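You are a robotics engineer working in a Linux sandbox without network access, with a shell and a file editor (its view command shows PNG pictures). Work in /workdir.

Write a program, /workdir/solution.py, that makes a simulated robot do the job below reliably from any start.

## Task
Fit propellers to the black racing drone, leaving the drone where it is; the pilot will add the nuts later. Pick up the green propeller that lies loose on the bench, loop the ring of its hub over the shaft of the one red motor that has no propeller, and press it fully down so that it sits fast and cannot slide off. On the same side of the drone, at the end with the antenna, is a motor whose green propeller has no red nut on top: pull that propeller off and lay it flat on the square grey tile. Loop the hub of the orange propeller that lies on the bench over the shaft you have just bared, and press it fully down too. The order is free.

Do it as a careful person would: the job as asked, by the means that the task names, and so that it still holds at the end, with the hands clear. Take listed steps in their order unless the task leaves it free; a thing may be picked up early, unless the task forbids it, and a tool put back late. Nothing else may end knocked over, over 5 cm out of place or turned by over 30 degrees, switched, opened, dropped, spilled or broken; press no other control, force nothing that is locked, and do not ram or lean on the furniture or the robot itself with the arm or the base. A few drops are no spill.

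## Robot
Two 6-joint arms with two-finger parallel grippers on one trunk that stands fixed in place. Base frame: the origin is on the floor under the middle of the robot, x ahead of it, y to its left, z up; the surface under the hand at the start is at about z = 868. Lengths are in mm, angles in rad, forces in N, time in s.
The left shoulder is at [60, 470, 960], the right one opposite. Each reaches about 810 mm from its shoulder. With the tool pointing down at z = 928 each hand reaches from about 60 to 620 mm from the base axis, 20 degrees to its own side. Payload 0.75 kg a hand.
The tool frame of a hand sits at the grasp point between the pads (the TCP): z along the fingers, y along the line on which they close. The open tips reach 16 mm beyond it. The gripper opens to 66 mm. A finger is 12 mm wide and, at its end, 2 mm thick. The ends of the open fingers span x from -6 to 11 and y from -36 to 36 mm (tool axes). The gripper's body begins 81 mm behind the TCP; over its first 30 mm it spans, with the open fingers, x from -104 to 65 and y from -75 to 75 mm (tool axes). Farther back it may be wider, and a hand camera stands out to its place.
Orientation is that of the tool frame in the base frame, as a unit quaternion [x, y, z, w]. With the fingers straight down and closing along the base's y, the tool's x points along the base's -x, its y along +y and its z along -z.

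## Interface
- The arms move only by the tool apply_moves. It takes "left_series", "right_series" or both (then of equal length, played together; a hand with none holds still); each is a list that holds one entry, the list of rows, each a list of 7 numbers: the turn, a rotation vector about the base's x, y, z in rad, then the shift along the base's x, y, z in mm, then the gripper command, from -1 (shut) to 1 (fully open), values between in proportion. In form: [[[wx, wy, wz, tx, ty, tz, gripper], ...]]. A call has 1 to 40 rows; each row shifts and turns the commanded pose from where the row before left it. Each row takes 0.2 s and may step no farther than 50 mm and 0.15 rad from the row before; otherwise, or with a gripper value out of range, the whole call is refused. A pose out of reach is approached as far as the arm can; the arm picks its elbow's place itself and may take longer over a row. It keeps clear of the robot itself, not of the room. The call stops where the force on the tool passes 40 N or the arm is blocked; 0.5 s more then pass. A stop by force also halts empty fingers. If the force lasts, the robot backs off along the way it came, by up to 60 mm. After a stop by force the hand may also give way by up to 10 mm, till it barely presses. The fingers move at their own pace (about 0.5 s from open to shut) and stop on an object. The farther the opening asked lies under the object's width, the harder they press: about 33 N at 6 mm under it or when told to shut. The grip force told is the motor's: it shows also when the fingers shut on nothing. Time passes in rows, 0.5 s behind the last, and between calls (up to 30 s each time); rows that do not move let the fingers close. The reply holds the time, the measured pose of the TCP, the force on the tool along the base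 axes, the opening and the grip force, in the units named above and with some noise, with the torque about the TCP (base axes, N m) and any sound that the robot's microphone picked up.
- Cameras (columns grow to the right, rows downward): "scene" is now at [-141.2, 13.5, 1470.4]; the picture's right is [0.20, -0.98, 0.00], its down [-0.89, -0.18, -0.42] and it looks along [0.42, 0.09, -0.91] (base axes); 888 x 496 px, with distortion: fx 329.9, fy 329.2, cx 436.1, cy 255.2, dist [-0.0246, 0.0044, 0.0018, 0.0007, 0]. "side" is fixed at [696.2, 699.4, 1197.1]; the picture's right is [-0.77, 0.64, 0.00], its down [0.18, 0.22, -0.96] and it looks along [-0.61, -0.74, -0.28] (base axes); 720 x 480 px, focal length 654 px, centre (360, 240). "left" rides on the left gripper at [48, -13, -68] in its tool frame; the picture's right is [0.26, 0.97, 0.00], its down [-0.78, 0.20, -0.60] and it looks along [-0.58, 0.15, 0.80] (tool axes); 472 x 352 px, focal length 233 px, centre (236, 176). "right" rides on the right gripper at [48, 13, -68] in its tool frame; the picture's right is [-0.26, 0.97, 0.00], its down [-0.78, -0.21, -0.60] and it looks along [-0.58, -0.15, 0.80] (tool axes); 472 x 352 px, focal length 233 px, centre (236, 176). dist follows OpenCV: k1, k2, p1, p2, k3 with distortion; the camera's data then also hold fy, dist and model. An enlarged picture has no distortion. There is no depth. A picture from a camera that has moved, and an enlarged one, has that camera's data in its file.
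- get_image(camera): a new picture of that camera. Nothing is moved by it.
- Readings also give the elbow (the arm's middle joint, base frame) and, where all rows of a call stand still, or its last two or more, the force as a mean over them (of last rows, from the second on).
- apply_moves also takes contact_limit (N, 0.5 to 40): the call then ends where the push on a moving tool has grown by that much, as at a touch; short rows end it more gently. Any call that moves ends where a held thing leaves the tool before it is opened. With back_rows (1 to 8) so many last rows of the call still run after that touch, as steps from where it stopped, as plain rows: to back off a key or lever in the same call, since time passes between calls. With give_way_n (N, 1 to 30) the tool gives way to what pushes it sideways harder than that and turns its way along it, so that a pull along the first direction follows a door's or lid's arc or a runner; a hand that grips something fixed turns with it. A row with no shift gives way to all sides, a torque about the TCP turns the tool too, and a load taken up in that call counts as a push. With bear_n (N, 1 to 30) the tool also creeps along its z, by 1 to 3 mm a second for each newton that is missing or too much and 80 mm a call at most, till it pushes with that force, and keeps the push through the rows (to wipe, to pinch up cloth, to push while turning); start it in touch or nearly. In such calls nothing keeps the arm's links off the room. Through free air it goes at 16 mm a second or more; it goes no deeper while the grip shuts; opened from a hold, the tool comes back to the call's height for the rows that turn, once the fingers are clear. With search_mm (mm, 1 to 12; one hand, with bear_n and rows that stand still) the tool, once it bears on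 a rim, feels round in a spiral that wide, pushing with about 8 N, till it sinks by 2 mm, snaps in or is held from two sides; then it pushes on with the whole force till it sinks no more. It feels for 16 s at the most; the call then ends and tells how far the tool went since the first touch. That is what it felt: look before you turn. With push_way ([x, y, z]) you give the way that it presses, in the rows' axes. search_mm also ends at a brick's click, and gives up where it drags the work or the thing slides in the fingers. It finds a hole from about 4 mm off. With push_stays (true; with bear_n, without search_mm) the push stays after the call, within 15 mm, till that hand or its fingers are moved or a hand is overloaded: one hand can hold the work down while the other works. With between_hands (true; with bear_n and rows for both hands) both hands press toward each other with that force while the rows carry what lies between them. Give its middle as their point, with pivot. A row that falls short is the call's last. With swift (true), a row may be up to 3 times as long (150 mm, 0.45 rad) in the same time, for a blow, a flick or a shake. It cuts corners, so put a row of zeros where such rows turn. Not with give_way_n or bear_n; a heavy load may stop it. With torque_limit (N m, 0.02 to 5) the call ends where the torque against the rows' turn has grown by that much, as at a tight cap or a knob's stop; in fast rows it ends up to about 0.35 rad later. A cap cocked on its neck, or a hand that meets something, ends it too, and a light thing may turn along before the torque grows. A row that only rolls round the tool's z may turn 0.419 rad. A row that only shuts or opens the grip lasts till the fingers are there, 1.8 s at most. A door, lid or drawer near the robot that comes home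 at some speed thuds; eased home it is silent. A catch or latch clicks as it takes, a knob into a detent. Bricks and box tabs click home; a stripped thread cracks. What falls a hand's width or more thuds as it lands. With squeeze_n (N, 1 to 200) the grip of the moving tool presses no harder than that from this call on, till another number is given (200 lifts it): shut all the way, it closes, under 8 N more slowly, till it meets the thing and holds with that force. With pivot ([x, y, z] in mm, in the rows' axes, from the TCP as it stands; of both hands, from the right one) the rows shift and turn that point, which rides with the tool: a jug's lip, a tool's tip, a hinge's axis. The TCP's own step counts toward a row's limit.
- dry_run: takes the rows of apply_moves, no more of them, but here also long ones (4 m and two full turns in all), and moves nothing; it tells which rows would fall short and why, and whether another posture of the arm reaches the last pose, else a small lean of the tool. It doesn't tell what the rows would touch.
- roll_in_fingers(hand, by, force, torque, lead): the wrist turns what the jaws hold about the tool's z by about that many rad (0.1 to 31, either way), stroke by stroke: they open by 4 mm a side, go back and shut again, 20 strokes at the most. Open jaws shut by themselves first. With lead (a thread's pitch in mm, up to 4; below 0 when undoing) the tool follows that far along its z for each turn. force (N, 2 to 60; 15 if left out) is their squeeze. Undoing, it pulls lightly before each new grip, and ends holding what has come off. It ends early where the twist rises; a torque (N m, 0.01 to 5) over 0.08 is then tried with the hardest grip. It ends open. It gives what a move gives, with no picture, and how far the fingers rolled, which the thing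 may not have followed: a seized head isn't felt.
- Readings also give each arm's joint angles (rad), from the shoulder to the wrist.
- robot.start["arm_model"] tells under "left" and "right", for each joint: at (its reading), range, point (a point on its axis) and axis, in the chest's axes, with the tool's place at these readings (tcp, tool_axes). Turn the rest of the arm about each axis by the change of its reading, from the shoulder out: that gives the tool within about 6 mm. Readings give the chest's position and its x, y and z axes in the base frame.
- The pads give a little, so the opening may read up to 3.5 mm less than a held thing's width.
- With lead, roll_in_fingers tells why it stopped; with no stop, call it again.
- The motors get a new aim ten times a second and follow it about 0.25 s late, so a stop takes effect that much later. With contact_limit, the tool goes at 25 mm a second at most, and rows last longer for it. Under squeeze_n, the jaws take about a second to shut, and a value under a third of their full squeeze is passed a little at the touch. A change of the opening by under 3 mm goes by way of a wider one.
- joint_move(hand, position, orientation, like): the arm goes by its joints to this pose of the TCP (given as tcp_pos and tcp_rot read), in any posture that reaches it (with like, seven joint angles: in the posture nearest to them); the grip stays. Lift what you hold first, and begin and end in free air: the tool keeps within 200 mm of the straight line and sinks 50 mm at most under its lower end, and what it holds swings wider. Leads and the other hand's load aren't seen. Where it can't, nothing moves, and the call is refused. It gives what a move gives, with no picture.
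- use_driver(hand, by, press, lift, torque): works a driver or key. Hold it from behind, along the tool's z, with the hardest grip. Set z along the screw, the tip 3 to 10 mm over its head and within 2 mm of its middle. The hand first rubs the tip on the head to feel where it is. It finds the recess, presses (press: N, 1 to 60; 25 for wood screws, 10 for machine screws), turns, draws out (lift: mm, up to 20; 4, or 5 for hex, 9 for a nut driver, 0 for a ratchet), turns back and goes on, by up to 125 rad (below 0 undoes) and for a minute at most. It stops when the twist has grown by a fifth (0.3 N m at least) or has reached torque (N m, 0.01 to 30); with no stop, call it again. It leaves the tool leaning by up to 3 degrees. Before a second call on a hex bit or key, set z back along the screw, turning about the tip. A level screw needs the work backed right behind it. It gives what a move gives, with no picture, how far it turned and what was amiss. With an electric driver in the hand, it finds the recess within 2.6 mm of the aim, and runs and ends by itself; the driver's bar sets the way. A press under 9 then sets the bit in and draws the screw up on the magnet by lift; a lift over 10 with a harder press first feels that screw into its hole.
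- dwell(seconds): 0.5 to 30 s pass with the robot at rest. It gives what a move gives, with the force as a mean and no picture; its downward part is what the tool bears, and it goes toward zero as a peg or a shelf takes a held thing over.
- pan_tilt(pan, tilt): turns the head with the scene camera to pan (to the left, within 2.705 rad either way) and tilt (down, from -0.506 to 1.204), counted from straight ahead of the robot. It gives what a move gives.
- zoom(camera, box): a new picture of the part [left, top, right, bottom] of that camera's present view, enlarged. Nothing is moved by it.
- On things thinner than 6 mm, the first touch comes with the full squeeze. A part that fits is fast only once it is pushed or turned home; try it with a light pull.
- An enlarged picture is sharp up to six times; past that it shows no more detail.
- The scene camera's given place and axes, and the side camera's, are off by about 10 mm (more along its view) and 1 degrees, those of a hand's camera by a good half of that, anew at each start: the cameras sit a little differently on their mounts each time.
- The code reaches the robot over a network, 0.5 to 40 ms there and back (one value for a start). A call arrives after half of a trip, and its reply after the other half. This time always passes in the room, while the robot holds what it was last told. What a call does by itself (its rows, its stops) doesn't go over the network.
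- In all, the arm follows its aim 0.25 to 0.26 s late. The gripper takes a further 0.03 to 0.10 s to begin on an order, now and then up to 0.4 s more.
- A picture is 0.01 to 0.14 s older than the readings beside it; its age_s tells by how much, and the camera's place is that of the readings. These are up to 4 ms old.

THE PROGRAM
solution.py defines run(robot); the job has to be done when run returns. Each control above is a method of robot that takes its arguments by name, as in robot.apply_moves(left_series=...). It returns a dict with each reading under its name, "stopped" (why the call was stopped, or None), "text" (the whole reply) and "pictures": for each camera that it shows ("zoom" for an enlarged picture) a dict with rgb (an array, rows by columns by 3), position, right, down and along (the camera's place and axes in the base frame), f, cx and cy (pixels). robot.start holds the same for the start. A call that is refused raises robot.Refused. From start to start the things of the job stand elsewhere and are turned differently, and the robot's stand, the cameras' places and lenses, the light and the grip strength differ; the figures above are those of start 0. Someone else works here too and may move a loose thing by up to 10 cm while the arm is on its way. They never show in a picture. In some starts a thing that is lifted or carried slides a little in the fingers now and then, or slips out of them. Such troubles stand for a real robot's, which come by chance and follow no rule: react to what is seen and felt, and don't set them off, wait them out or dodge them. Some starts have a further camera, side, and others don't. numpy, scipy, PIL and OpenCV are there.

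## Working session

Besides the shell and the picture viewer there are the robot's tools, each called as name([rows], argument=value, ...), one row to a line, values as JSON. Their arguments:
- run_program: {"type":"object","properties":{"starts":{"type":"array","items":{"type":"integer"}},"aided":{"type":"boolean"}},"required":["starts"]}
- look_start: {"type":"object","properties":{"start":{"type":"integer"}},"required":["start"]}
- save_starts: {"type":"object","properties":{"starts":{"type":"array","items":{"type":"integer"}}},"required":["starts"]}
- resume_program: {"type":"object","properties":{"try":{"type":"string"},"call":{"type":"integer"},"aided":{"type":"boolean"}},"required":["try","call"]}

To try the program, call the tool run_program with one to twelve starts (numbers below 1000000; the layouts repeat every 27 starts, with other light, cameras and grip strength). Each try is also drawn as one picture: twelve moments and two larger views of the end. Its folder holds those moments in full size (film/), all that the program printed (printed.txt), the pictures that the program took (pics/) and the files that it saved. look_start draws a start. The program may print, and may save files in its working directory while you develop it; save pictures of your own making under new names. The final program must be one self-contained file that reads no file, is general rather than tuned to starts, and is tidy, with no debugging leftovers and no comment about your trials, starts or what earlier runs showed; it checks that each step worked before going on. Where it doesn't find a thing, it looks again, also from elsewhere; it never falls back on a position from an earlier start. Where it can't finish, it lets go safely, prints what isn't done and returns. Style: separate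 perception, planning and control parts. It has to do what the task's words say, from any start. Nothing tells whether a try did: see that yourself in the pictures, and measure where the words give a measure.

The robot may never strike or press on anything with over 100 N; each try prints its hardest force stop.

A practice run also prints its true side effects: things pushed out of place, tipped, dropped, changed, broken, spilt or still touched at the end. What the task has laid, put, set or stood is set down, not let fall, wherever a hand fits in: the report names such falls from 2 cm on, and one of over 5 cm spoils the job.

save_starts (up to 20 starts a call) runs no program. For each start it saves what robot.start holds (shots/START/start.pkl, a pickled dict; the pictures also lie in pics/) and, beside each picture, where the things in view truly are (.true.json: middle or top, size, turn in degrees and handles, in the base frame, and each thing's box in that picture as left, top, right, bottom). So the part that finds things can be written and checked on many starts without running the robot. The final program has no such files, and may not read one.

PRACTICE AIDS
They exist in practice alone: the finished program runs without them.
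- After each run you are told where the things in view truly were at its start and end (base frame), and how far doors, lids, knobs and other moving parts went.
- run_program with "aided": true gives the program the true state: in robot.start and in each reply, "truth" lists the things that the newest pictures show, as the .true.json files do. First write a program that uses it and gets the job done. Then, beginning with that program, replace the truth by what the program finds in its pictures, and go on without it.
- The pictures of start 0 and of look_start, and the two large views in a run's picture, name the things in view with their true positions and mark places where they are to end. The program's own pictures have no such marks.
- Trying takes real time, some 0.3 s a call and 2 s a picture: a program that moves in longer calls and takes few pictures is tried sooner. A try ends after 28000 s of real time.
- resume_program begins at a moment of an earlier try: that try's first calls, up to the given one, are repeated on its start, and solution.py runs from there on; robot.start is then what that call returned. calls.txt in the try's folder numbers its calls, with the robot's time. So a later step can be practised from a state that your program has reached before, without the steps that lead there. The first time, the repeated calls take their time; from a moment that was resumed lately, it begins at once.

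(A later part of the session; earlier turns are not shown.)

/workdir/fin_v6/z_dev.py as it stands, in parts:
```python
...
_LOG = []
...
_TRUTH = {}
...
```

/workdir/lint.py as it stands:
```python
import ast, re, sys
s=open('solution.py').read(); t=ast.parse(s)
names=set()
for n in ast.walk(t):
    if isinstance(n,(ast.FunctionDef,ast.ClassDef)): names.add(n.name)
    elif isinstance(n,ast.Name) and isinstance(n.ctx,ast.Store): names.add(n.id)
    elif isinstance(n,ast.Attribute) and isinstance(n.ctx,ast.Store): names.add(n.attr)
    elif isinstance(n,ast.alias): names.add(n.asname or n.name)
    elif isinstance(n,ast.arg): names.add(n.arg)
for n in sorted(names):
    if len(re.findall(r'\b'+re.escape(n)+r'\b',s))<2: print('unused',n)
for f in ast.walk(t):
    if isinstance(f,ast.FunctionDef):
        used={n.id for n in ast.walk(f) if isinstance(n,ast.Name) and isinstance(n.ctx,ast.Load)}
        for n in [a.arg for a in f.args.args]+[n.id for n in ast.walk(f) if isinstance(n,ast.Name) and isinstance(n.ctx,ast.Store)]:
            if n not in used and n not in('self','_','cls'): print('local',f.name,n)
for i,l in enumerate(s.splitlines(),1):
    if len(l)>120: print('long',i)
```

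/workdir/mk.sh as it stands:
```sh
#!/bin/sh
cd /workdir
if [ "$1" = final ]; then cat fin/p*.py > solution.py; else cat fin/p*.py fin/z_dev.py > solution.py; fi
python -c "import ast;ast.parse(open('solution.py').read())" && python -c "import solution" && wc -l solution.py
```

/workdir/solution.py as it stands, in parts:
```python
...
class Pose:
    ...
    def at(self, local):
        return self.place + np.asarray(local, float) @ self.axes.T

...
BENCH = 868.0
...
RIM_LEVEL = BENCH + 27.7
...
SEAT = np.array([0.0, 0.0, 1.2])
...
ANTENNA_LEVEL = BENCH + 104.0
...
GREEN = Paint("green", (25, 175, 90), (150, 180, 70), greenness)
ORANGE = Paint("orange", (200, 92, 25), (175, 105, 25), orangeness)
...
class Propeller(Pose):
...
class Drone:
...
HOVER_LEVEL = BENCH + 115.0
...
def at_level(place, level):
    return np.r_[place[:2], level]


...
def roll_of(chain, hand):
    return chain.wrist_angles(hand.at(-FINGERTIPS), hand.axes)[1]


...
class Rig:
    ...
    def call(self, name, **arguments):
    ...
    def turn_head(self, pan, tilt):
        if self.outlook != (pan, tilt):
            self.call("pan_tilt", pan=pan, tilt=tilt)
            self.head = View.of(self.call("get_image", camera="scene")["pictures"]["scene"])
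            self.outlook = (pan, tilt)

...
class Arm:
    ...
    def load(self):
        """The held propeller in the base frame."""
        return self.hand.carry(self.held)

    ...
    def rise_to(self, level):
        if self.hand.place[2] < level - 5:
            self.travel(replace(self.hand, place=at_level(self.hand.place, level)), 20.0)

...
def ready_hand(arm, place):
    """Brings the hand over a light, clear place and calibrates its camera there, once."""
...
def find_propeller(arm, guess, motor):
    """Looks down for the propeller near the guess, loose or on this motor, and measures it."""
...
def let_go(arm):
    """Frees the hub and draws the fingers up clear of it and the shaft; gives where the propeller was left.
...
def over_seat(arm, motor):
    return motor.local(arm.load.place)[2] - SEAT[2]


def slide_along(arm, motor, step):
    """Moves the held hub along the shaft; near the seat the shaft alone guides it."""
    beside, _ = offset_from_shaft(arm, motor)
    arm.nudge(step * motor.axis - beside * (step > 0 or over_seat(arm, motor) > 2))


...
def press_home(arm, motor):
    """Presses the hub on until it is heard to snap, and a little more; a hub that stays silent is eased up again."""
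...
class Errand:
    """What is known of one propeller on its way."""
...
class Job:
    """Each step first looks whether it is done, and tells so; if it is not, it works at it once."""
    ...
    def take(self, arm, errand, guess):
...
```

View /workdir/v/a.jpg

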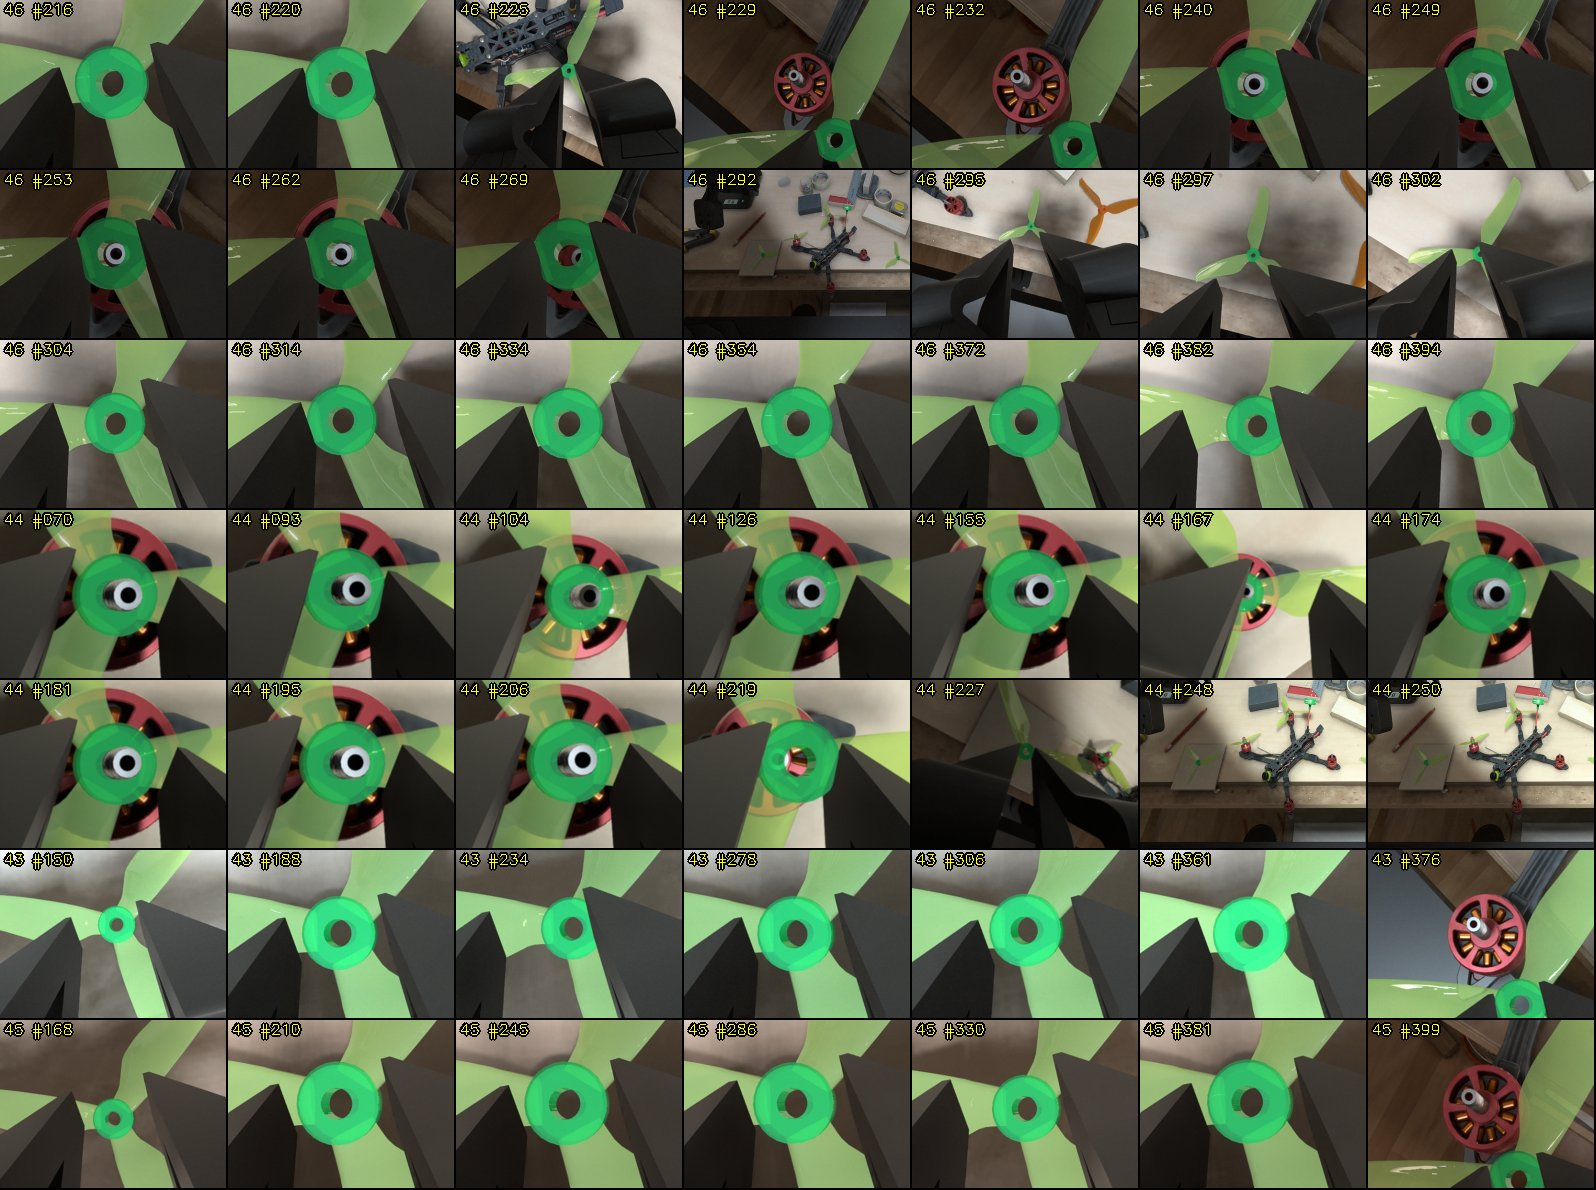

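save_starts(starts=[43,44,46,47])

```text
shots/43: start.pkl, pics/000_scene.true.json, pics/000_right.true.json, pics/000_left.true.json, pics/000_side.true.json
shots/44: start.pkl, pics/000_scene.true.json, pics/000_right.true.json, pics/000_left.true.json, pics/000_side.true.json
shots/46: start.pkl, pics/000_scene.true.json, pics/000_right.true.json, pics/000_left.true.json, pics/000_side.true.json
shots/47: start.pkl, pics/000_scene.true.json, pics/000_right.true.json, pics/000_left.true.json, pics/000_side.true.json
```

```bash
cd /workdir && for r in 043_start43 043_start44 044_start46 044_start47; do tail -1 runs/$r/calls.txt; done; awk '$1>=243 && $1<=275' runs/044_start46/calls.txt | awk '{printf "%s:%s:%s ", $1,$2,substr($4,1,4)}'; echo
cat > expG.py <<'E'

def _exp(robot):
    now = robot.start; st = pickle.load(open('/workdir/shots/%d/start.pkl' % START, 'rb'))
    class R:
        start = st; Refused = robot.Refused
        def __getattr__(s, n): return getattr(robot, n)
    job = Job(R()); rig = job.rig; _RIG[0] = rig
    rig.call('dwell', seconds=0.5); rig.turn_head(0.0, 0.9)
    for arm in rig.arms: arm.side = np.sign(roll_of(arm.chain, arm.hand))
    front, rear = (Pose(at_level(_TRUTH[k + ' left motor'], RIM_LEVEL), np.eye(3)) for k in ('front', 'rear'))
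    job.drone = Drone(front, rear, at_level(_TRUTH['drone antenna'], ANTENNA_LEVEL))
    arm = rig.arms[1]; ready_hand(arm, np.r_[rear.place[0] + 20, -200, BENCH])
    todo = [(Errand('o', ORANGE, rear), 'anticlockwise spare propeller'), (Errand('g', GREEN, front), 'front left propeller')]
    for e, name in todo:
        p = find_propeller(arm, Propeller(e.motor.at(SEAT), np.eye(3), paint=e.paint, mounted=True), e.motor)
        rig.call('get_image', camera='right')
        print('CHECK', name, 'untouched, truly', _TRUTH.get(name), 'mounted', p.mounted)
    for e, name in todo:
        n = len(_LOG)
        job.take(arm, e, Propeller(e.motor.at(SEAT), np.eye(3), paint=e.paint, mounted=True))
        motor = Pose(arm.load.at(-SEAT), arm.load.axes)
        for _ in range(5):
            if over_seat(arm, motor) < 5: slide_along(arm, motor, 3.0)
        print('CHECK', name, 'on pulling:', [l for l in _LOG[n:] if 'heard' in l])
        rig.snapped = False; press_home(arm, motor); let_go(arm); arm.rise_to(HOVER_LEVEL)
_run = _exp
E
./mk.sh && cat expG.py >> solution.py && echo "START = 47" >> solution.py && python -c "import solution"
```

```text
647 1010.0 s zoom
474 700.8 s zoom
647 998.5 s zoom
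499 753.7 s zoom
243:345.6:appl 244:347.3:appl 245:349.0:appl 246:350.7:appl 247:352.4:appl 248:354.6:appl 249:356.3:appl 250:357.6:appl 251:359.3:appl 252:361.0:appl 253:363.3:appl 254:365.2:appl 255:365.2:zoom 256:365.2:zoom 257:367.7:appl 258:367.7:zoom 259:367.7:zoom 260:367.8:zoom 261:369.0:zoom 262:371.0:appl 263:371.0:zoom 264:371.1:zoom 265:372.4:appl 266:372.4:zoom 267:374.2:appl 268:374.2:zoom 269:376.1:appl 270:376.1:zoom 271:378.8:appl 272:381.1:appl 273:383.4:appl 274:385.8:appl 275:388.1:appl 
1934 solution.py
```

```bash
cd /workdir && sed -i "s|now = robot.start; st = |t = robot.dwell(seconds=0.5)['time_s']; START = min({43: 1010, 44: 701, 46: 998.5, 47: 754}.items(), key=lambda kv: abs(kv[1] + .7 - t))[0]; print('CHECK start', START, t); st = |" expG.py && ./mk.sh && cat expG.py >> solution.py && python -c "import solution"
```

```text
1934 solution.py
```

resume_program(try="044_start47", call=499, aided=true)

```text
start 47: the program ran to its end; ended at 980 s after 151 calls; force stops 0; side effects: none; picture: runs/046_start47/film.png
truly, at the start (base frame, mm): front left motor middle [183.0, 89.0, 889.0], turned to -0.0 degrees (shut 0.0, open 360.0); rear left propeller middle [310.0, -25.0, 901.0], turned -90.0 degrees; fireproof tile middle [299.0, 375.0, 871.0], turned -90.0 degrees; rear left motor middle [298.0, -30.0, 889.0], turned to -0.0 degrees (shut 0.0, open 360.0); drone antenna middle [404.0, 41.0, 940.0], turned -135.0 degrees; front right propeller nut middle [357.0, 244.0, 905.0], turned -85.0 degrees; front right propeller middle [350.0, 255.0, 899.0], turned -85.0 degrees; racing drone middle [321.0, 99.0, 887.0], turned -135.0 degrees; front right motor middle [345.0, 239.0, 890.0], turned to -0.0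 degrees (shut 0.0, open 360.0); front left propeller middle [305.0, -172.0, 873.0], turned -30.0 degrees; rear right propeller nut middle [448.0, 112.0, 908.0], turned -90.0 degrees; rear right propeller middle [447.0, 98.0, 901.0], turned -90.0 degrees; rear right motor middle [448.0, 112.0, 889.0], turned to -0.0 degrees (shut 0.0, open 360.0); plywood strip middle [452.0, -133.0, 877.0], turned -117.0 degrees; drone battery socket middle [396.0, 11.0, 889.0], turned to -0.0 degrees (shut 0.0, open 25.0); anticlockwise spare propeller middle [339.0, -285.0, 873.0], turned -90.0 degrees
truly, at the end (base frame, mm): front left motor middle [188.0, 91.0, 889.0], turned to -11.8 degrees (shut 0.0, open 360.0); rear left propeller middle [302.0, 372.0, 879.0], turned -53.0 degrees; fireproof tile middle [299.0, 375.0, 871.0], turned -90.0 degrees; rear left motor middle [303.0, -27.0, 889.0], turned to 4.4 degrees (shut 0.0, open 360.0); front left propeller middle [184.0, 103.0, 901.0], turned 41.0 degrees; racing drone middle [325.0, 102.0, 887.0], turned -134.0 degrees; anticlockwise spare propeller middle [296.0, -36.0, 901.0], turned -63.0 degrees; front right propeller nut middle [361.0, 247.0, 905.0], turned -85.0 degrees; front right propeller middle [353.0, 259.0, 899.0], turned -85.0 degrees; drone antenna middle [408.0, 44.0, 940.0], turned -134.0 degrees; front right motor middle [349.0, 243.0, 890.0], turned to -0.0 degrees (shut 0.0, open 360.0); drone battery socket middle [400.0, 15.0, 889.0], turned to -0.3 degrees (shut 0.0, open 25.0); rear right propeller nut middle [452.0, 116.0, 908.0], turned -90.0 degrees; rear right propeller middle [451.0, 101.0, 901.0], turned -90.0 degrees; rear right motor middle [452.0, 116.0, 889.0], turned to -0.3 degrees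 (shut 0.0, open 360.0); pencil middle [420.0, 460.0, 872.0], turned -30.0 degrees
truly, parts that move: front left motor turns from 0 (shut) to 360 (open) degrees: -0 at the start, -16 to -0 on the way, -11.8 at the end; rear left motor turns from 0 (shut) to 360 (open) degrees: -0 at the start, -8.3 to 4.4 on the way, 4.4 at the end; front right motor turns from 0 (shut) to 360 (open) degrees: -0 at the start, -0 to -0 on the way, -0 at the end; rear right motor turns from 0 (shut) to 360 (open) degrees: -0 at the start, -0.3 to -0 on the way, -0.3 at the end; drone battery socket turns from 0 (shut) to 25 (open) degrees: -0 at the start, -0.3 to -0 on the way, -0.3 at the end; kitchen scale tare button slides from 0 (shut) to 2 (open) mm: -0 at the start, -0 to -0 on the way, -0 at the end; tape measure hook slides from 0 (shut) to 50 (open) mm: -0 at the start, -0 to -0 on the way, -0 at the end
CHECK start 47 754.8
CHECK anticlockwise spare propeller untouched, truly [293. -38. 901.] mounted True
CHECK front left propeller untouched, truly [183. 101. 901.] mounted True
CHECK anticlockwise spare propeller on pulling: ['#75 heard: pop']
CHECK front left propeller on pulling: ['#137 heard: pop']
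END t=980 calls 150 cpu 17
#75 heard: pop; #82 heard: snap; #84 heard: pop; #85 heard: snap; #137 heard: pop; #143 heard: snap; #146 heard: pop; #147 heard: snap
```

resume_program(try="043_start43", call=647, aided=true)

```text
start 43: the program ran to its end; ended at 1221 s after 141 calls; force stops 0; side effects: none; picture: runs/047_start43/film.png
truly, at the start (base frame, mm): front left motor middle [183.0, 89.0, 889.0], turned to -0.0 degrees (shut 0.0, open 360.0); rear left propeller middle [310.0, -25.0, 901.0], turned -90.0 degrees; fireproof tile middle [299.0, 375.0, 871.0], turned -90.0 degrees; rear left motor middle [298.0, -30.0, 889.0], turned to -0.0 degrees (shut 0.0, open 360.0); drone antenna middle [404.0, 40.0, 940.0], turned -135.0 degrees; racing drone middle [321.0, 99.0, 887.0], turned -135.0 degrees; front left propeller middle [305.0, -172.0, 873.0], turned -30.0 degrees; front right propeller nut middle [357.0, 244.0, 905.0], turned -85.0 degrees; front right propeller middle [350.0, 255.0, 899.0], turned -85.0 degrees; front right motor middle [345.0, 239.0, 890.0], turned to -0.0 degrees (shut 0.0, open 360.0); rear right propeller nut middle [448.0, 112.0, 908.0], turned -90.0 degrees; drone battery socket middle [396.0, 11.0, 889.0], turned to -0.0 degrees (shut 0.0, open 25.0); rear right propeller middle [447.0, 97.0, 901.0], turned -90.0 degrees; rear right motor middle [448.0, 112.0, 889.0], turned to -0.0 degrees (shut 0.0, open 360.0); plywood strip middle [452.0, -134.0, 877.0], turned -117.0 degrees; anticlockwise spare propeller middle [339.0, -285.0, 873.0], turned -90.0 degrees
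truly, at the end (base frame, mm): front left motor middle [184.0, 95.0, 889.0], turned to -14.7 degrees (shut 0.0, open 360.0); rear left propeller middle [307.0, 378.0, 879.0], turned -58.0 degrees; fireproof tile middle [299.0, 374.0, 871.0], turned -90.0 degrees; rear left motor middle [297.0, -27.0, 889.0], turned to -27.6 degrees (shut 0.0, open 360.0); front left propeller middle [183.0, 107.0, 901.0], turned 31.0 degrees; racing drone middle [322.0, 101.0, 887.0], turned -136.0 degrees; anticlockwise spare propeller middle [289.0, -36.0, 901.0], turned -66.0 degrees; front right propeller nut middle [362.0, 245.0, 905.0], turned -87.0 degrees; front right propeller middle [355.0, 257.0, 899.0], turned -87.0 degrees; drone antenna middle [404.0, 41.0, 940.0], turned -136.0 degrees; front right motor middle [350.0, 241.0, 890.0], turned to -0.0 degrees (shut 0.0, open 360.0); drone battery socket middle [395.0, 12.0, 889.0], turned to -0.3 degrees (shut 0.0, open 25.0); rear right propeller nut middle [449.0, 112.0, 908.0], turned -91.0 degrees; rear right propeller middle [448.0, 97.0, 901.0], turned -91.0 degrees; rear right motor middle [449.0, 112.0, 889.0], turned to 0.0 degrees (shut 0.0, open 360.0); pencil middle [420.0, 460.0, 872.0], turned -30.0 degrees
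truly, parts that move: front left motor turns from 0 (shut) to 360 (open) degrees: -0 at the start, -14.7 to -0 on the way, -14.7 at the end; rear left motor turns from 0 (shut) to 360 (open) degrees: -0 at the start, -27.6 to 0.8 on the way, -27.6 at the end; front right motor turns from 0 (shut) to 360 (open) degrees: -0 at the start, -0 to -0 on the way, -0 at the end; drone battery socket turns from 0 (shut) to 25 (open) degrees: -0 at the start, -0.3 to -0 on the way, -0.3 at the end; rear right motor turns from 0 (shut) to 360 (open) degrees: -0 at the start, -0.1 to -0 on the way, 0 at the end; kitchen scale tare button slides from 0 (shut) to 2 (open) mm: -0 at the start, -0 to -0 on the way, -0 at the end; tape measure hook slides from 0 (shut) to 50 (open) mm: -0 at the start, -0 to -0 on the way, -0 at the end
CHECK start 43 1011.1
CHECK anticlockwise spare propeller untouched, truly [293. -38. 901.] mounted True
CHECK front left propeller untouched, truly [181. 105. 901.] mounted True
CHECK anticlockwise spare propeller on pulling: ['#79 heard: pop']
CHECK front left propeller on pulling: ['#126 heard: pop']
END t=1220 calls 140 cpu 13
#79 heard: pop; #85 heard: snap; #126 heard: pop; #133 heard: snap
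```

resume_program(try="043_start44", call=474, aided=true)

```text
start 44: the program ran to its end; ended at 916 s after 140 calls; force stops 0; side effects: none; picture: runs/048_start44/film.png
truly, at the start (base frame, mm): front left motor middle [233.0, 139.0, 889.0], turned to -0.0 degrees (shut 0.0, open 360.0); rear left propeller middle [360.0, 25.0, 901.0], turned -90.0 degrees; fireproof tile middle [349.0, 425.0, 871.0], turned -90.0 degrees; rear left motor middle [348.0, 20.0, 889.0], turned to -0.0 degrees (shut 0.0, open 360.0); front right propeller nut middle [407.0, 294.0, 905.0], turned -85.0 degrees; front right propeller middle [400.0, 305.0, 899.0], turned -85.0 degrees; front right motor middle [395.0, 289.0, 890.0], turned to -0.0 degrees (shut 0.0, open 360.0); racing drone middle [371.0, 149.0, 887.0], turned -135.0 degrees; drone antenna middle [454.0, 90.0, 940.0], turned -135.0 degrees; front left propeller middle [355.0, -122.0, 873.0], turned -30.0 degrees; rear right propeller nut middle [498.0, 162.0, 908.0], turned -90.0 degrees; rear right propeller middle [497.0, 147.0, 901.0], turned -90.0 degrees; rear right motor middle [498.0, 162.0, 889.0], turned to -0.0 degrees (shut 0.0, open 360.0); drone battery socket middle [446.0, 61.0, 889.0], turned to -0.0 degrees (shut 0.0, open 25.0); tape wad middle [535.0, 201.0, 871.0], turned -90.0 degrees; anticlockwise spare propeller middle [389.0, -235.0, 873.0], turned -90.0 degrees
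truly, at the end (base frame, mm): front left motor middle [235.0, 132.0, 889.0], turned to -28.3 degrees (shut 0.0, open 360.0); rear left propeller middle [357.0, 440.0, 879.0], turned -37.0 degrees; fireproof tile middle [349.0, 425.0, 871.0], turned -90.0 degrees; rear left motor middle [352.0, 16.0, 889.0], turned to -5.4 degrees (shut 0.0, open 360.0); front left propeller middle [235.0, 144.0, 901.0], turned 21.0 degrees; racing drone middle [372.0, 145.0, 887.0], turned -133.0 degrees; anticlockwise spare propeller middle [345.0, 6.0, 901.0], turned -62.0 degrees; front right propeller nut middle [405.0, 290.0, 905.0], turned -84.0 degrees; front right propeller middle [397.0, 302.0, 899.0], turned -84.0 degrees; drone antenna middle [456.0, 88.0, 940.0], turned -133.0 degrees; front right motor middle [393.0, 286.0, 890.0], turned to -0.0 degrees (shut 0.0, open 360.0); drone battery socket middle [449.0, 59.0, 889.0], turned to -0.3 degrees (shut 0.0, open 25.0); rear right propeller nut middle [499.0, 161.0, 908.0], turned -89.0 degrees; rear right propeller middle [498.0, 146.0, 901.0], turned -89.0 degrees; rear right motor middle [499.0, 161.0, 889.0], turned to 0.1 degrees (shut 0.0, open 360.0); tape wad middle [535.0, 201.0, 871.0], turned -90.0 degrees
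truly, parts that move: front left motor turns from 0 (shut) to 360 (open) degrees: -0 at the start, -28.3 to 0.6 on the way, -28.3 at the end; rear left motor turns from 0 (shut) to 360 (open) degrees: -0 at the start, -6.3 to 3.1 on the way, -5.4 at the end; front right motor turns from 0 (shut) to 360 (open) degrees: -0 at the start, -0 to -0 on the way, -0 at the end; rear right motor turns from 0 (shut) to 360 (open) degrees: -0 at the start, -0 to 0.2 on the way, 0.1 at the end; drone battery socket turns from 0 (shut) to 25 (open) degrees: -0 at the start, -0.3 to -0 on the way, -0.3 at the end; kitchen scale tare button slides from 0 (shut) to 2 (open) mm: -0 at the start, -0 to -0 on the way, -0 at the end; tape measure hook slides from 0 (shut) to 50 (open) mm: -0 at the start, -0 to -0 on the way, -0 at the end
CHECK start 44 701.8
CHECK anticlockwise spare propeller untouched, truly [343.   5. 901.] mounted True
CHECK front left propeller untouched, truly [234. 144. 901.] mounted True
CHECK anticlockwise spare propeller on pulling: ['#70 heard: pop']
CHECK front left propeller on pulling: ['#127 heard: pop']
END t=916 calls 139 cpu 13
#70 heard: pop; #75 heard: snap; #127 heard: pop; #132 heard: snap
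```

resume_program(try="044_start46", call=647, aided=true)

```text
start 46: the program ran to its end; ended at 1204 s after 137 calls; force stops 0; side effects: none; picture: runs/049_start46/film.png
truly, at the start (base frame, mm): front left motor middle [233.0, 89.0, 889.0], turned to -0.0 degrees (shut 0.0, open 360.0); rear left propeller middle [360.0, -25.0, 901.0], turned -90.0 degrees; fireproof tile middle [349.0, 375.0, 871.0], turned -90.0 degrees; rear left motor middle [348.0, -30.0, 889.0], turned to -0.0 degrees (shut 0.0, open 360.0); racing drone middle [371.0, 99.0, 887.0], turned -135.0 degrees; drone antenna middle [454.0, 40.0, 940.0], turned -135.0 degrees; front left propeller middle [355.0, -172.0, 873.0], turned -30.0 degrees; front right propeller nut middle [407.0, 244.0, 905.0], turned -85.0 degrees; front right propeller middle [400.0, 255.0, 899.0], turned -85.0 degrees; front right motor middle [395.0, 239.0, 890.0], turned to -0.0 degrees (shut 0.0, open 360.0); drone battery socket middle [446.0, 11.0, 889.0], turned to -0.0 degrees (shut 0.0, open 25.0); rear right propeller nut middle [498.0, 112.0, 908.0], turned -90.0 degrees; rear right propeller middle [497.0, 97.0, 901.0], turned -90.0 degrees; rear right motor middle [498.0, 112.0, 889.0], turned to -0.0 degrees (shut 0.0, open 360.0); anticlockwise spare propeller middle [389.0, -285.0, 873.0], turned -90.0 degrees; plywood strip middle [502.0, -134.0, 877.0], turned -117.0 degrees
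truly, at the end (base frame, mm): front left motor middle [230.0, 98.0, 889.0], turned to 12.4 degrees (shut 0.0, open 360.0); rear left propeller middle [357.0, 377.0, 879.0], turned -48.0 degrees; fireproof tile middle [349.0, 375.0, 871.0], turned -90.0 degrees; rear left motor middle [338.0, -27.0, 889.0], turned to 7.7 degrees (shut 0.0, open 360.0); front left propeller middle [219.0, 104.0, 901.0], turned 83.0 degrees; racing drone middle [368.0, 100.0, 887.0], turned -138.0 degrees; anticlockwise spare propeller middle [331.0, -36.0, 901.0], turned -63.0 degrees; drone antenna middle [447.0, 38.0, 940.0], turned -138.0 degrees; drone battery socket middle [437.0, 9.0, 889.0], turned to -0.3 degrees (shut 0.0, open 25.0); front right motor middle [400.0, 239.0, 890.0], turned to 0.0 degrees (shut 0.0, open 360.0); front right propeller nut middle [412.0, 243.0, 905.0], turned -89.0 degrees; front right propeller middle [405.0, 255.0, 899.0], turned -89.0 degrees; rear right propeller nut middle [495.0, 107.0, 908.0], turned -93.0 degrees; rear right propeller middle [493.0, 92.0, 901.0], turned -93.0 degrees; rear right motor middle [495.0, 107.0, 889.0], turned to 0.1 degrees (shut 0.0, open 360.0); tape wad middle [535.0, 151.0, 871.0], turned -90.0 degrees
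truly, parts that move: front left motor turns from 0 (shut) to 360 (open) degrees: -0 at the start, -0.1 to 15.6 on the way, 12.4 at the end; rear left motor turns from 0 (shut) to 360 (open) degrees: -0 at the start, -0 to 13.6 on the way, 7.7 at the end; front right motor turns from 0 (shut) to 360 (open) degrees: -0 at the start, -0 to -0 on the way, 0 at the end; drone battery socket turns from 0 (shut) to 25 (open) degrees: -0 at the start, -0.3 to -0 on the way, -0.3 at the end; rear right motor turns from 0 (shut) to 360 (open) degrees: -0 at the start, -0 to 0.1 on the way, 0.1 at the end; kitchen scale tare button slides from 0 (shut) to 2 (open) mm: -0 at the start, -0 to -0 on the way, -0 at the end; tape measure hook slides from 0 (shut) to 50 (open) mm: -0 at the start, -0 to -0 on the way, -0 at the end
CHECK start 46 999.5
CHECK anticlockwise spare propeller untouched, truly [335. -38. 901.] mounted True
CHECK front left propeller untouched, truly [219. 101. 901.] mounted True
CHECK anticlockwise spare propeller on pulling: ['#64 heard: pop']
CHECK front left propeller on pulling: ['#122 heard: pop']
END t=1204 calls 136 cpu 12
#64 heard: pop; #68 heard: snap; #122 heard: pop; #129 heard: snap
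```

```bash
cd /workdir && ./mk.sh final && cmp solution.py runs/043_start40/solution.py && cmp solution.py runs/044_start49/solution.py && echo "identical to the tried program" && python lint.py; grep -nE "open\(|pickle|truth|imwrite|_say|traceback|start [0-9]|trial run|earlier run" solution.py; grep -n "print(" solution.py; tail -4 solution.py
```

```text
1851 solution.py
identical to the tried program
1838:            print(f"Nothing is done: {reason}.")
1847:            print(f"The {errand.name} is not {aim}: {reason}." if reason else f"The {errand.name} is {aim}.")


def run(robot):
    Job(robot).run()
```

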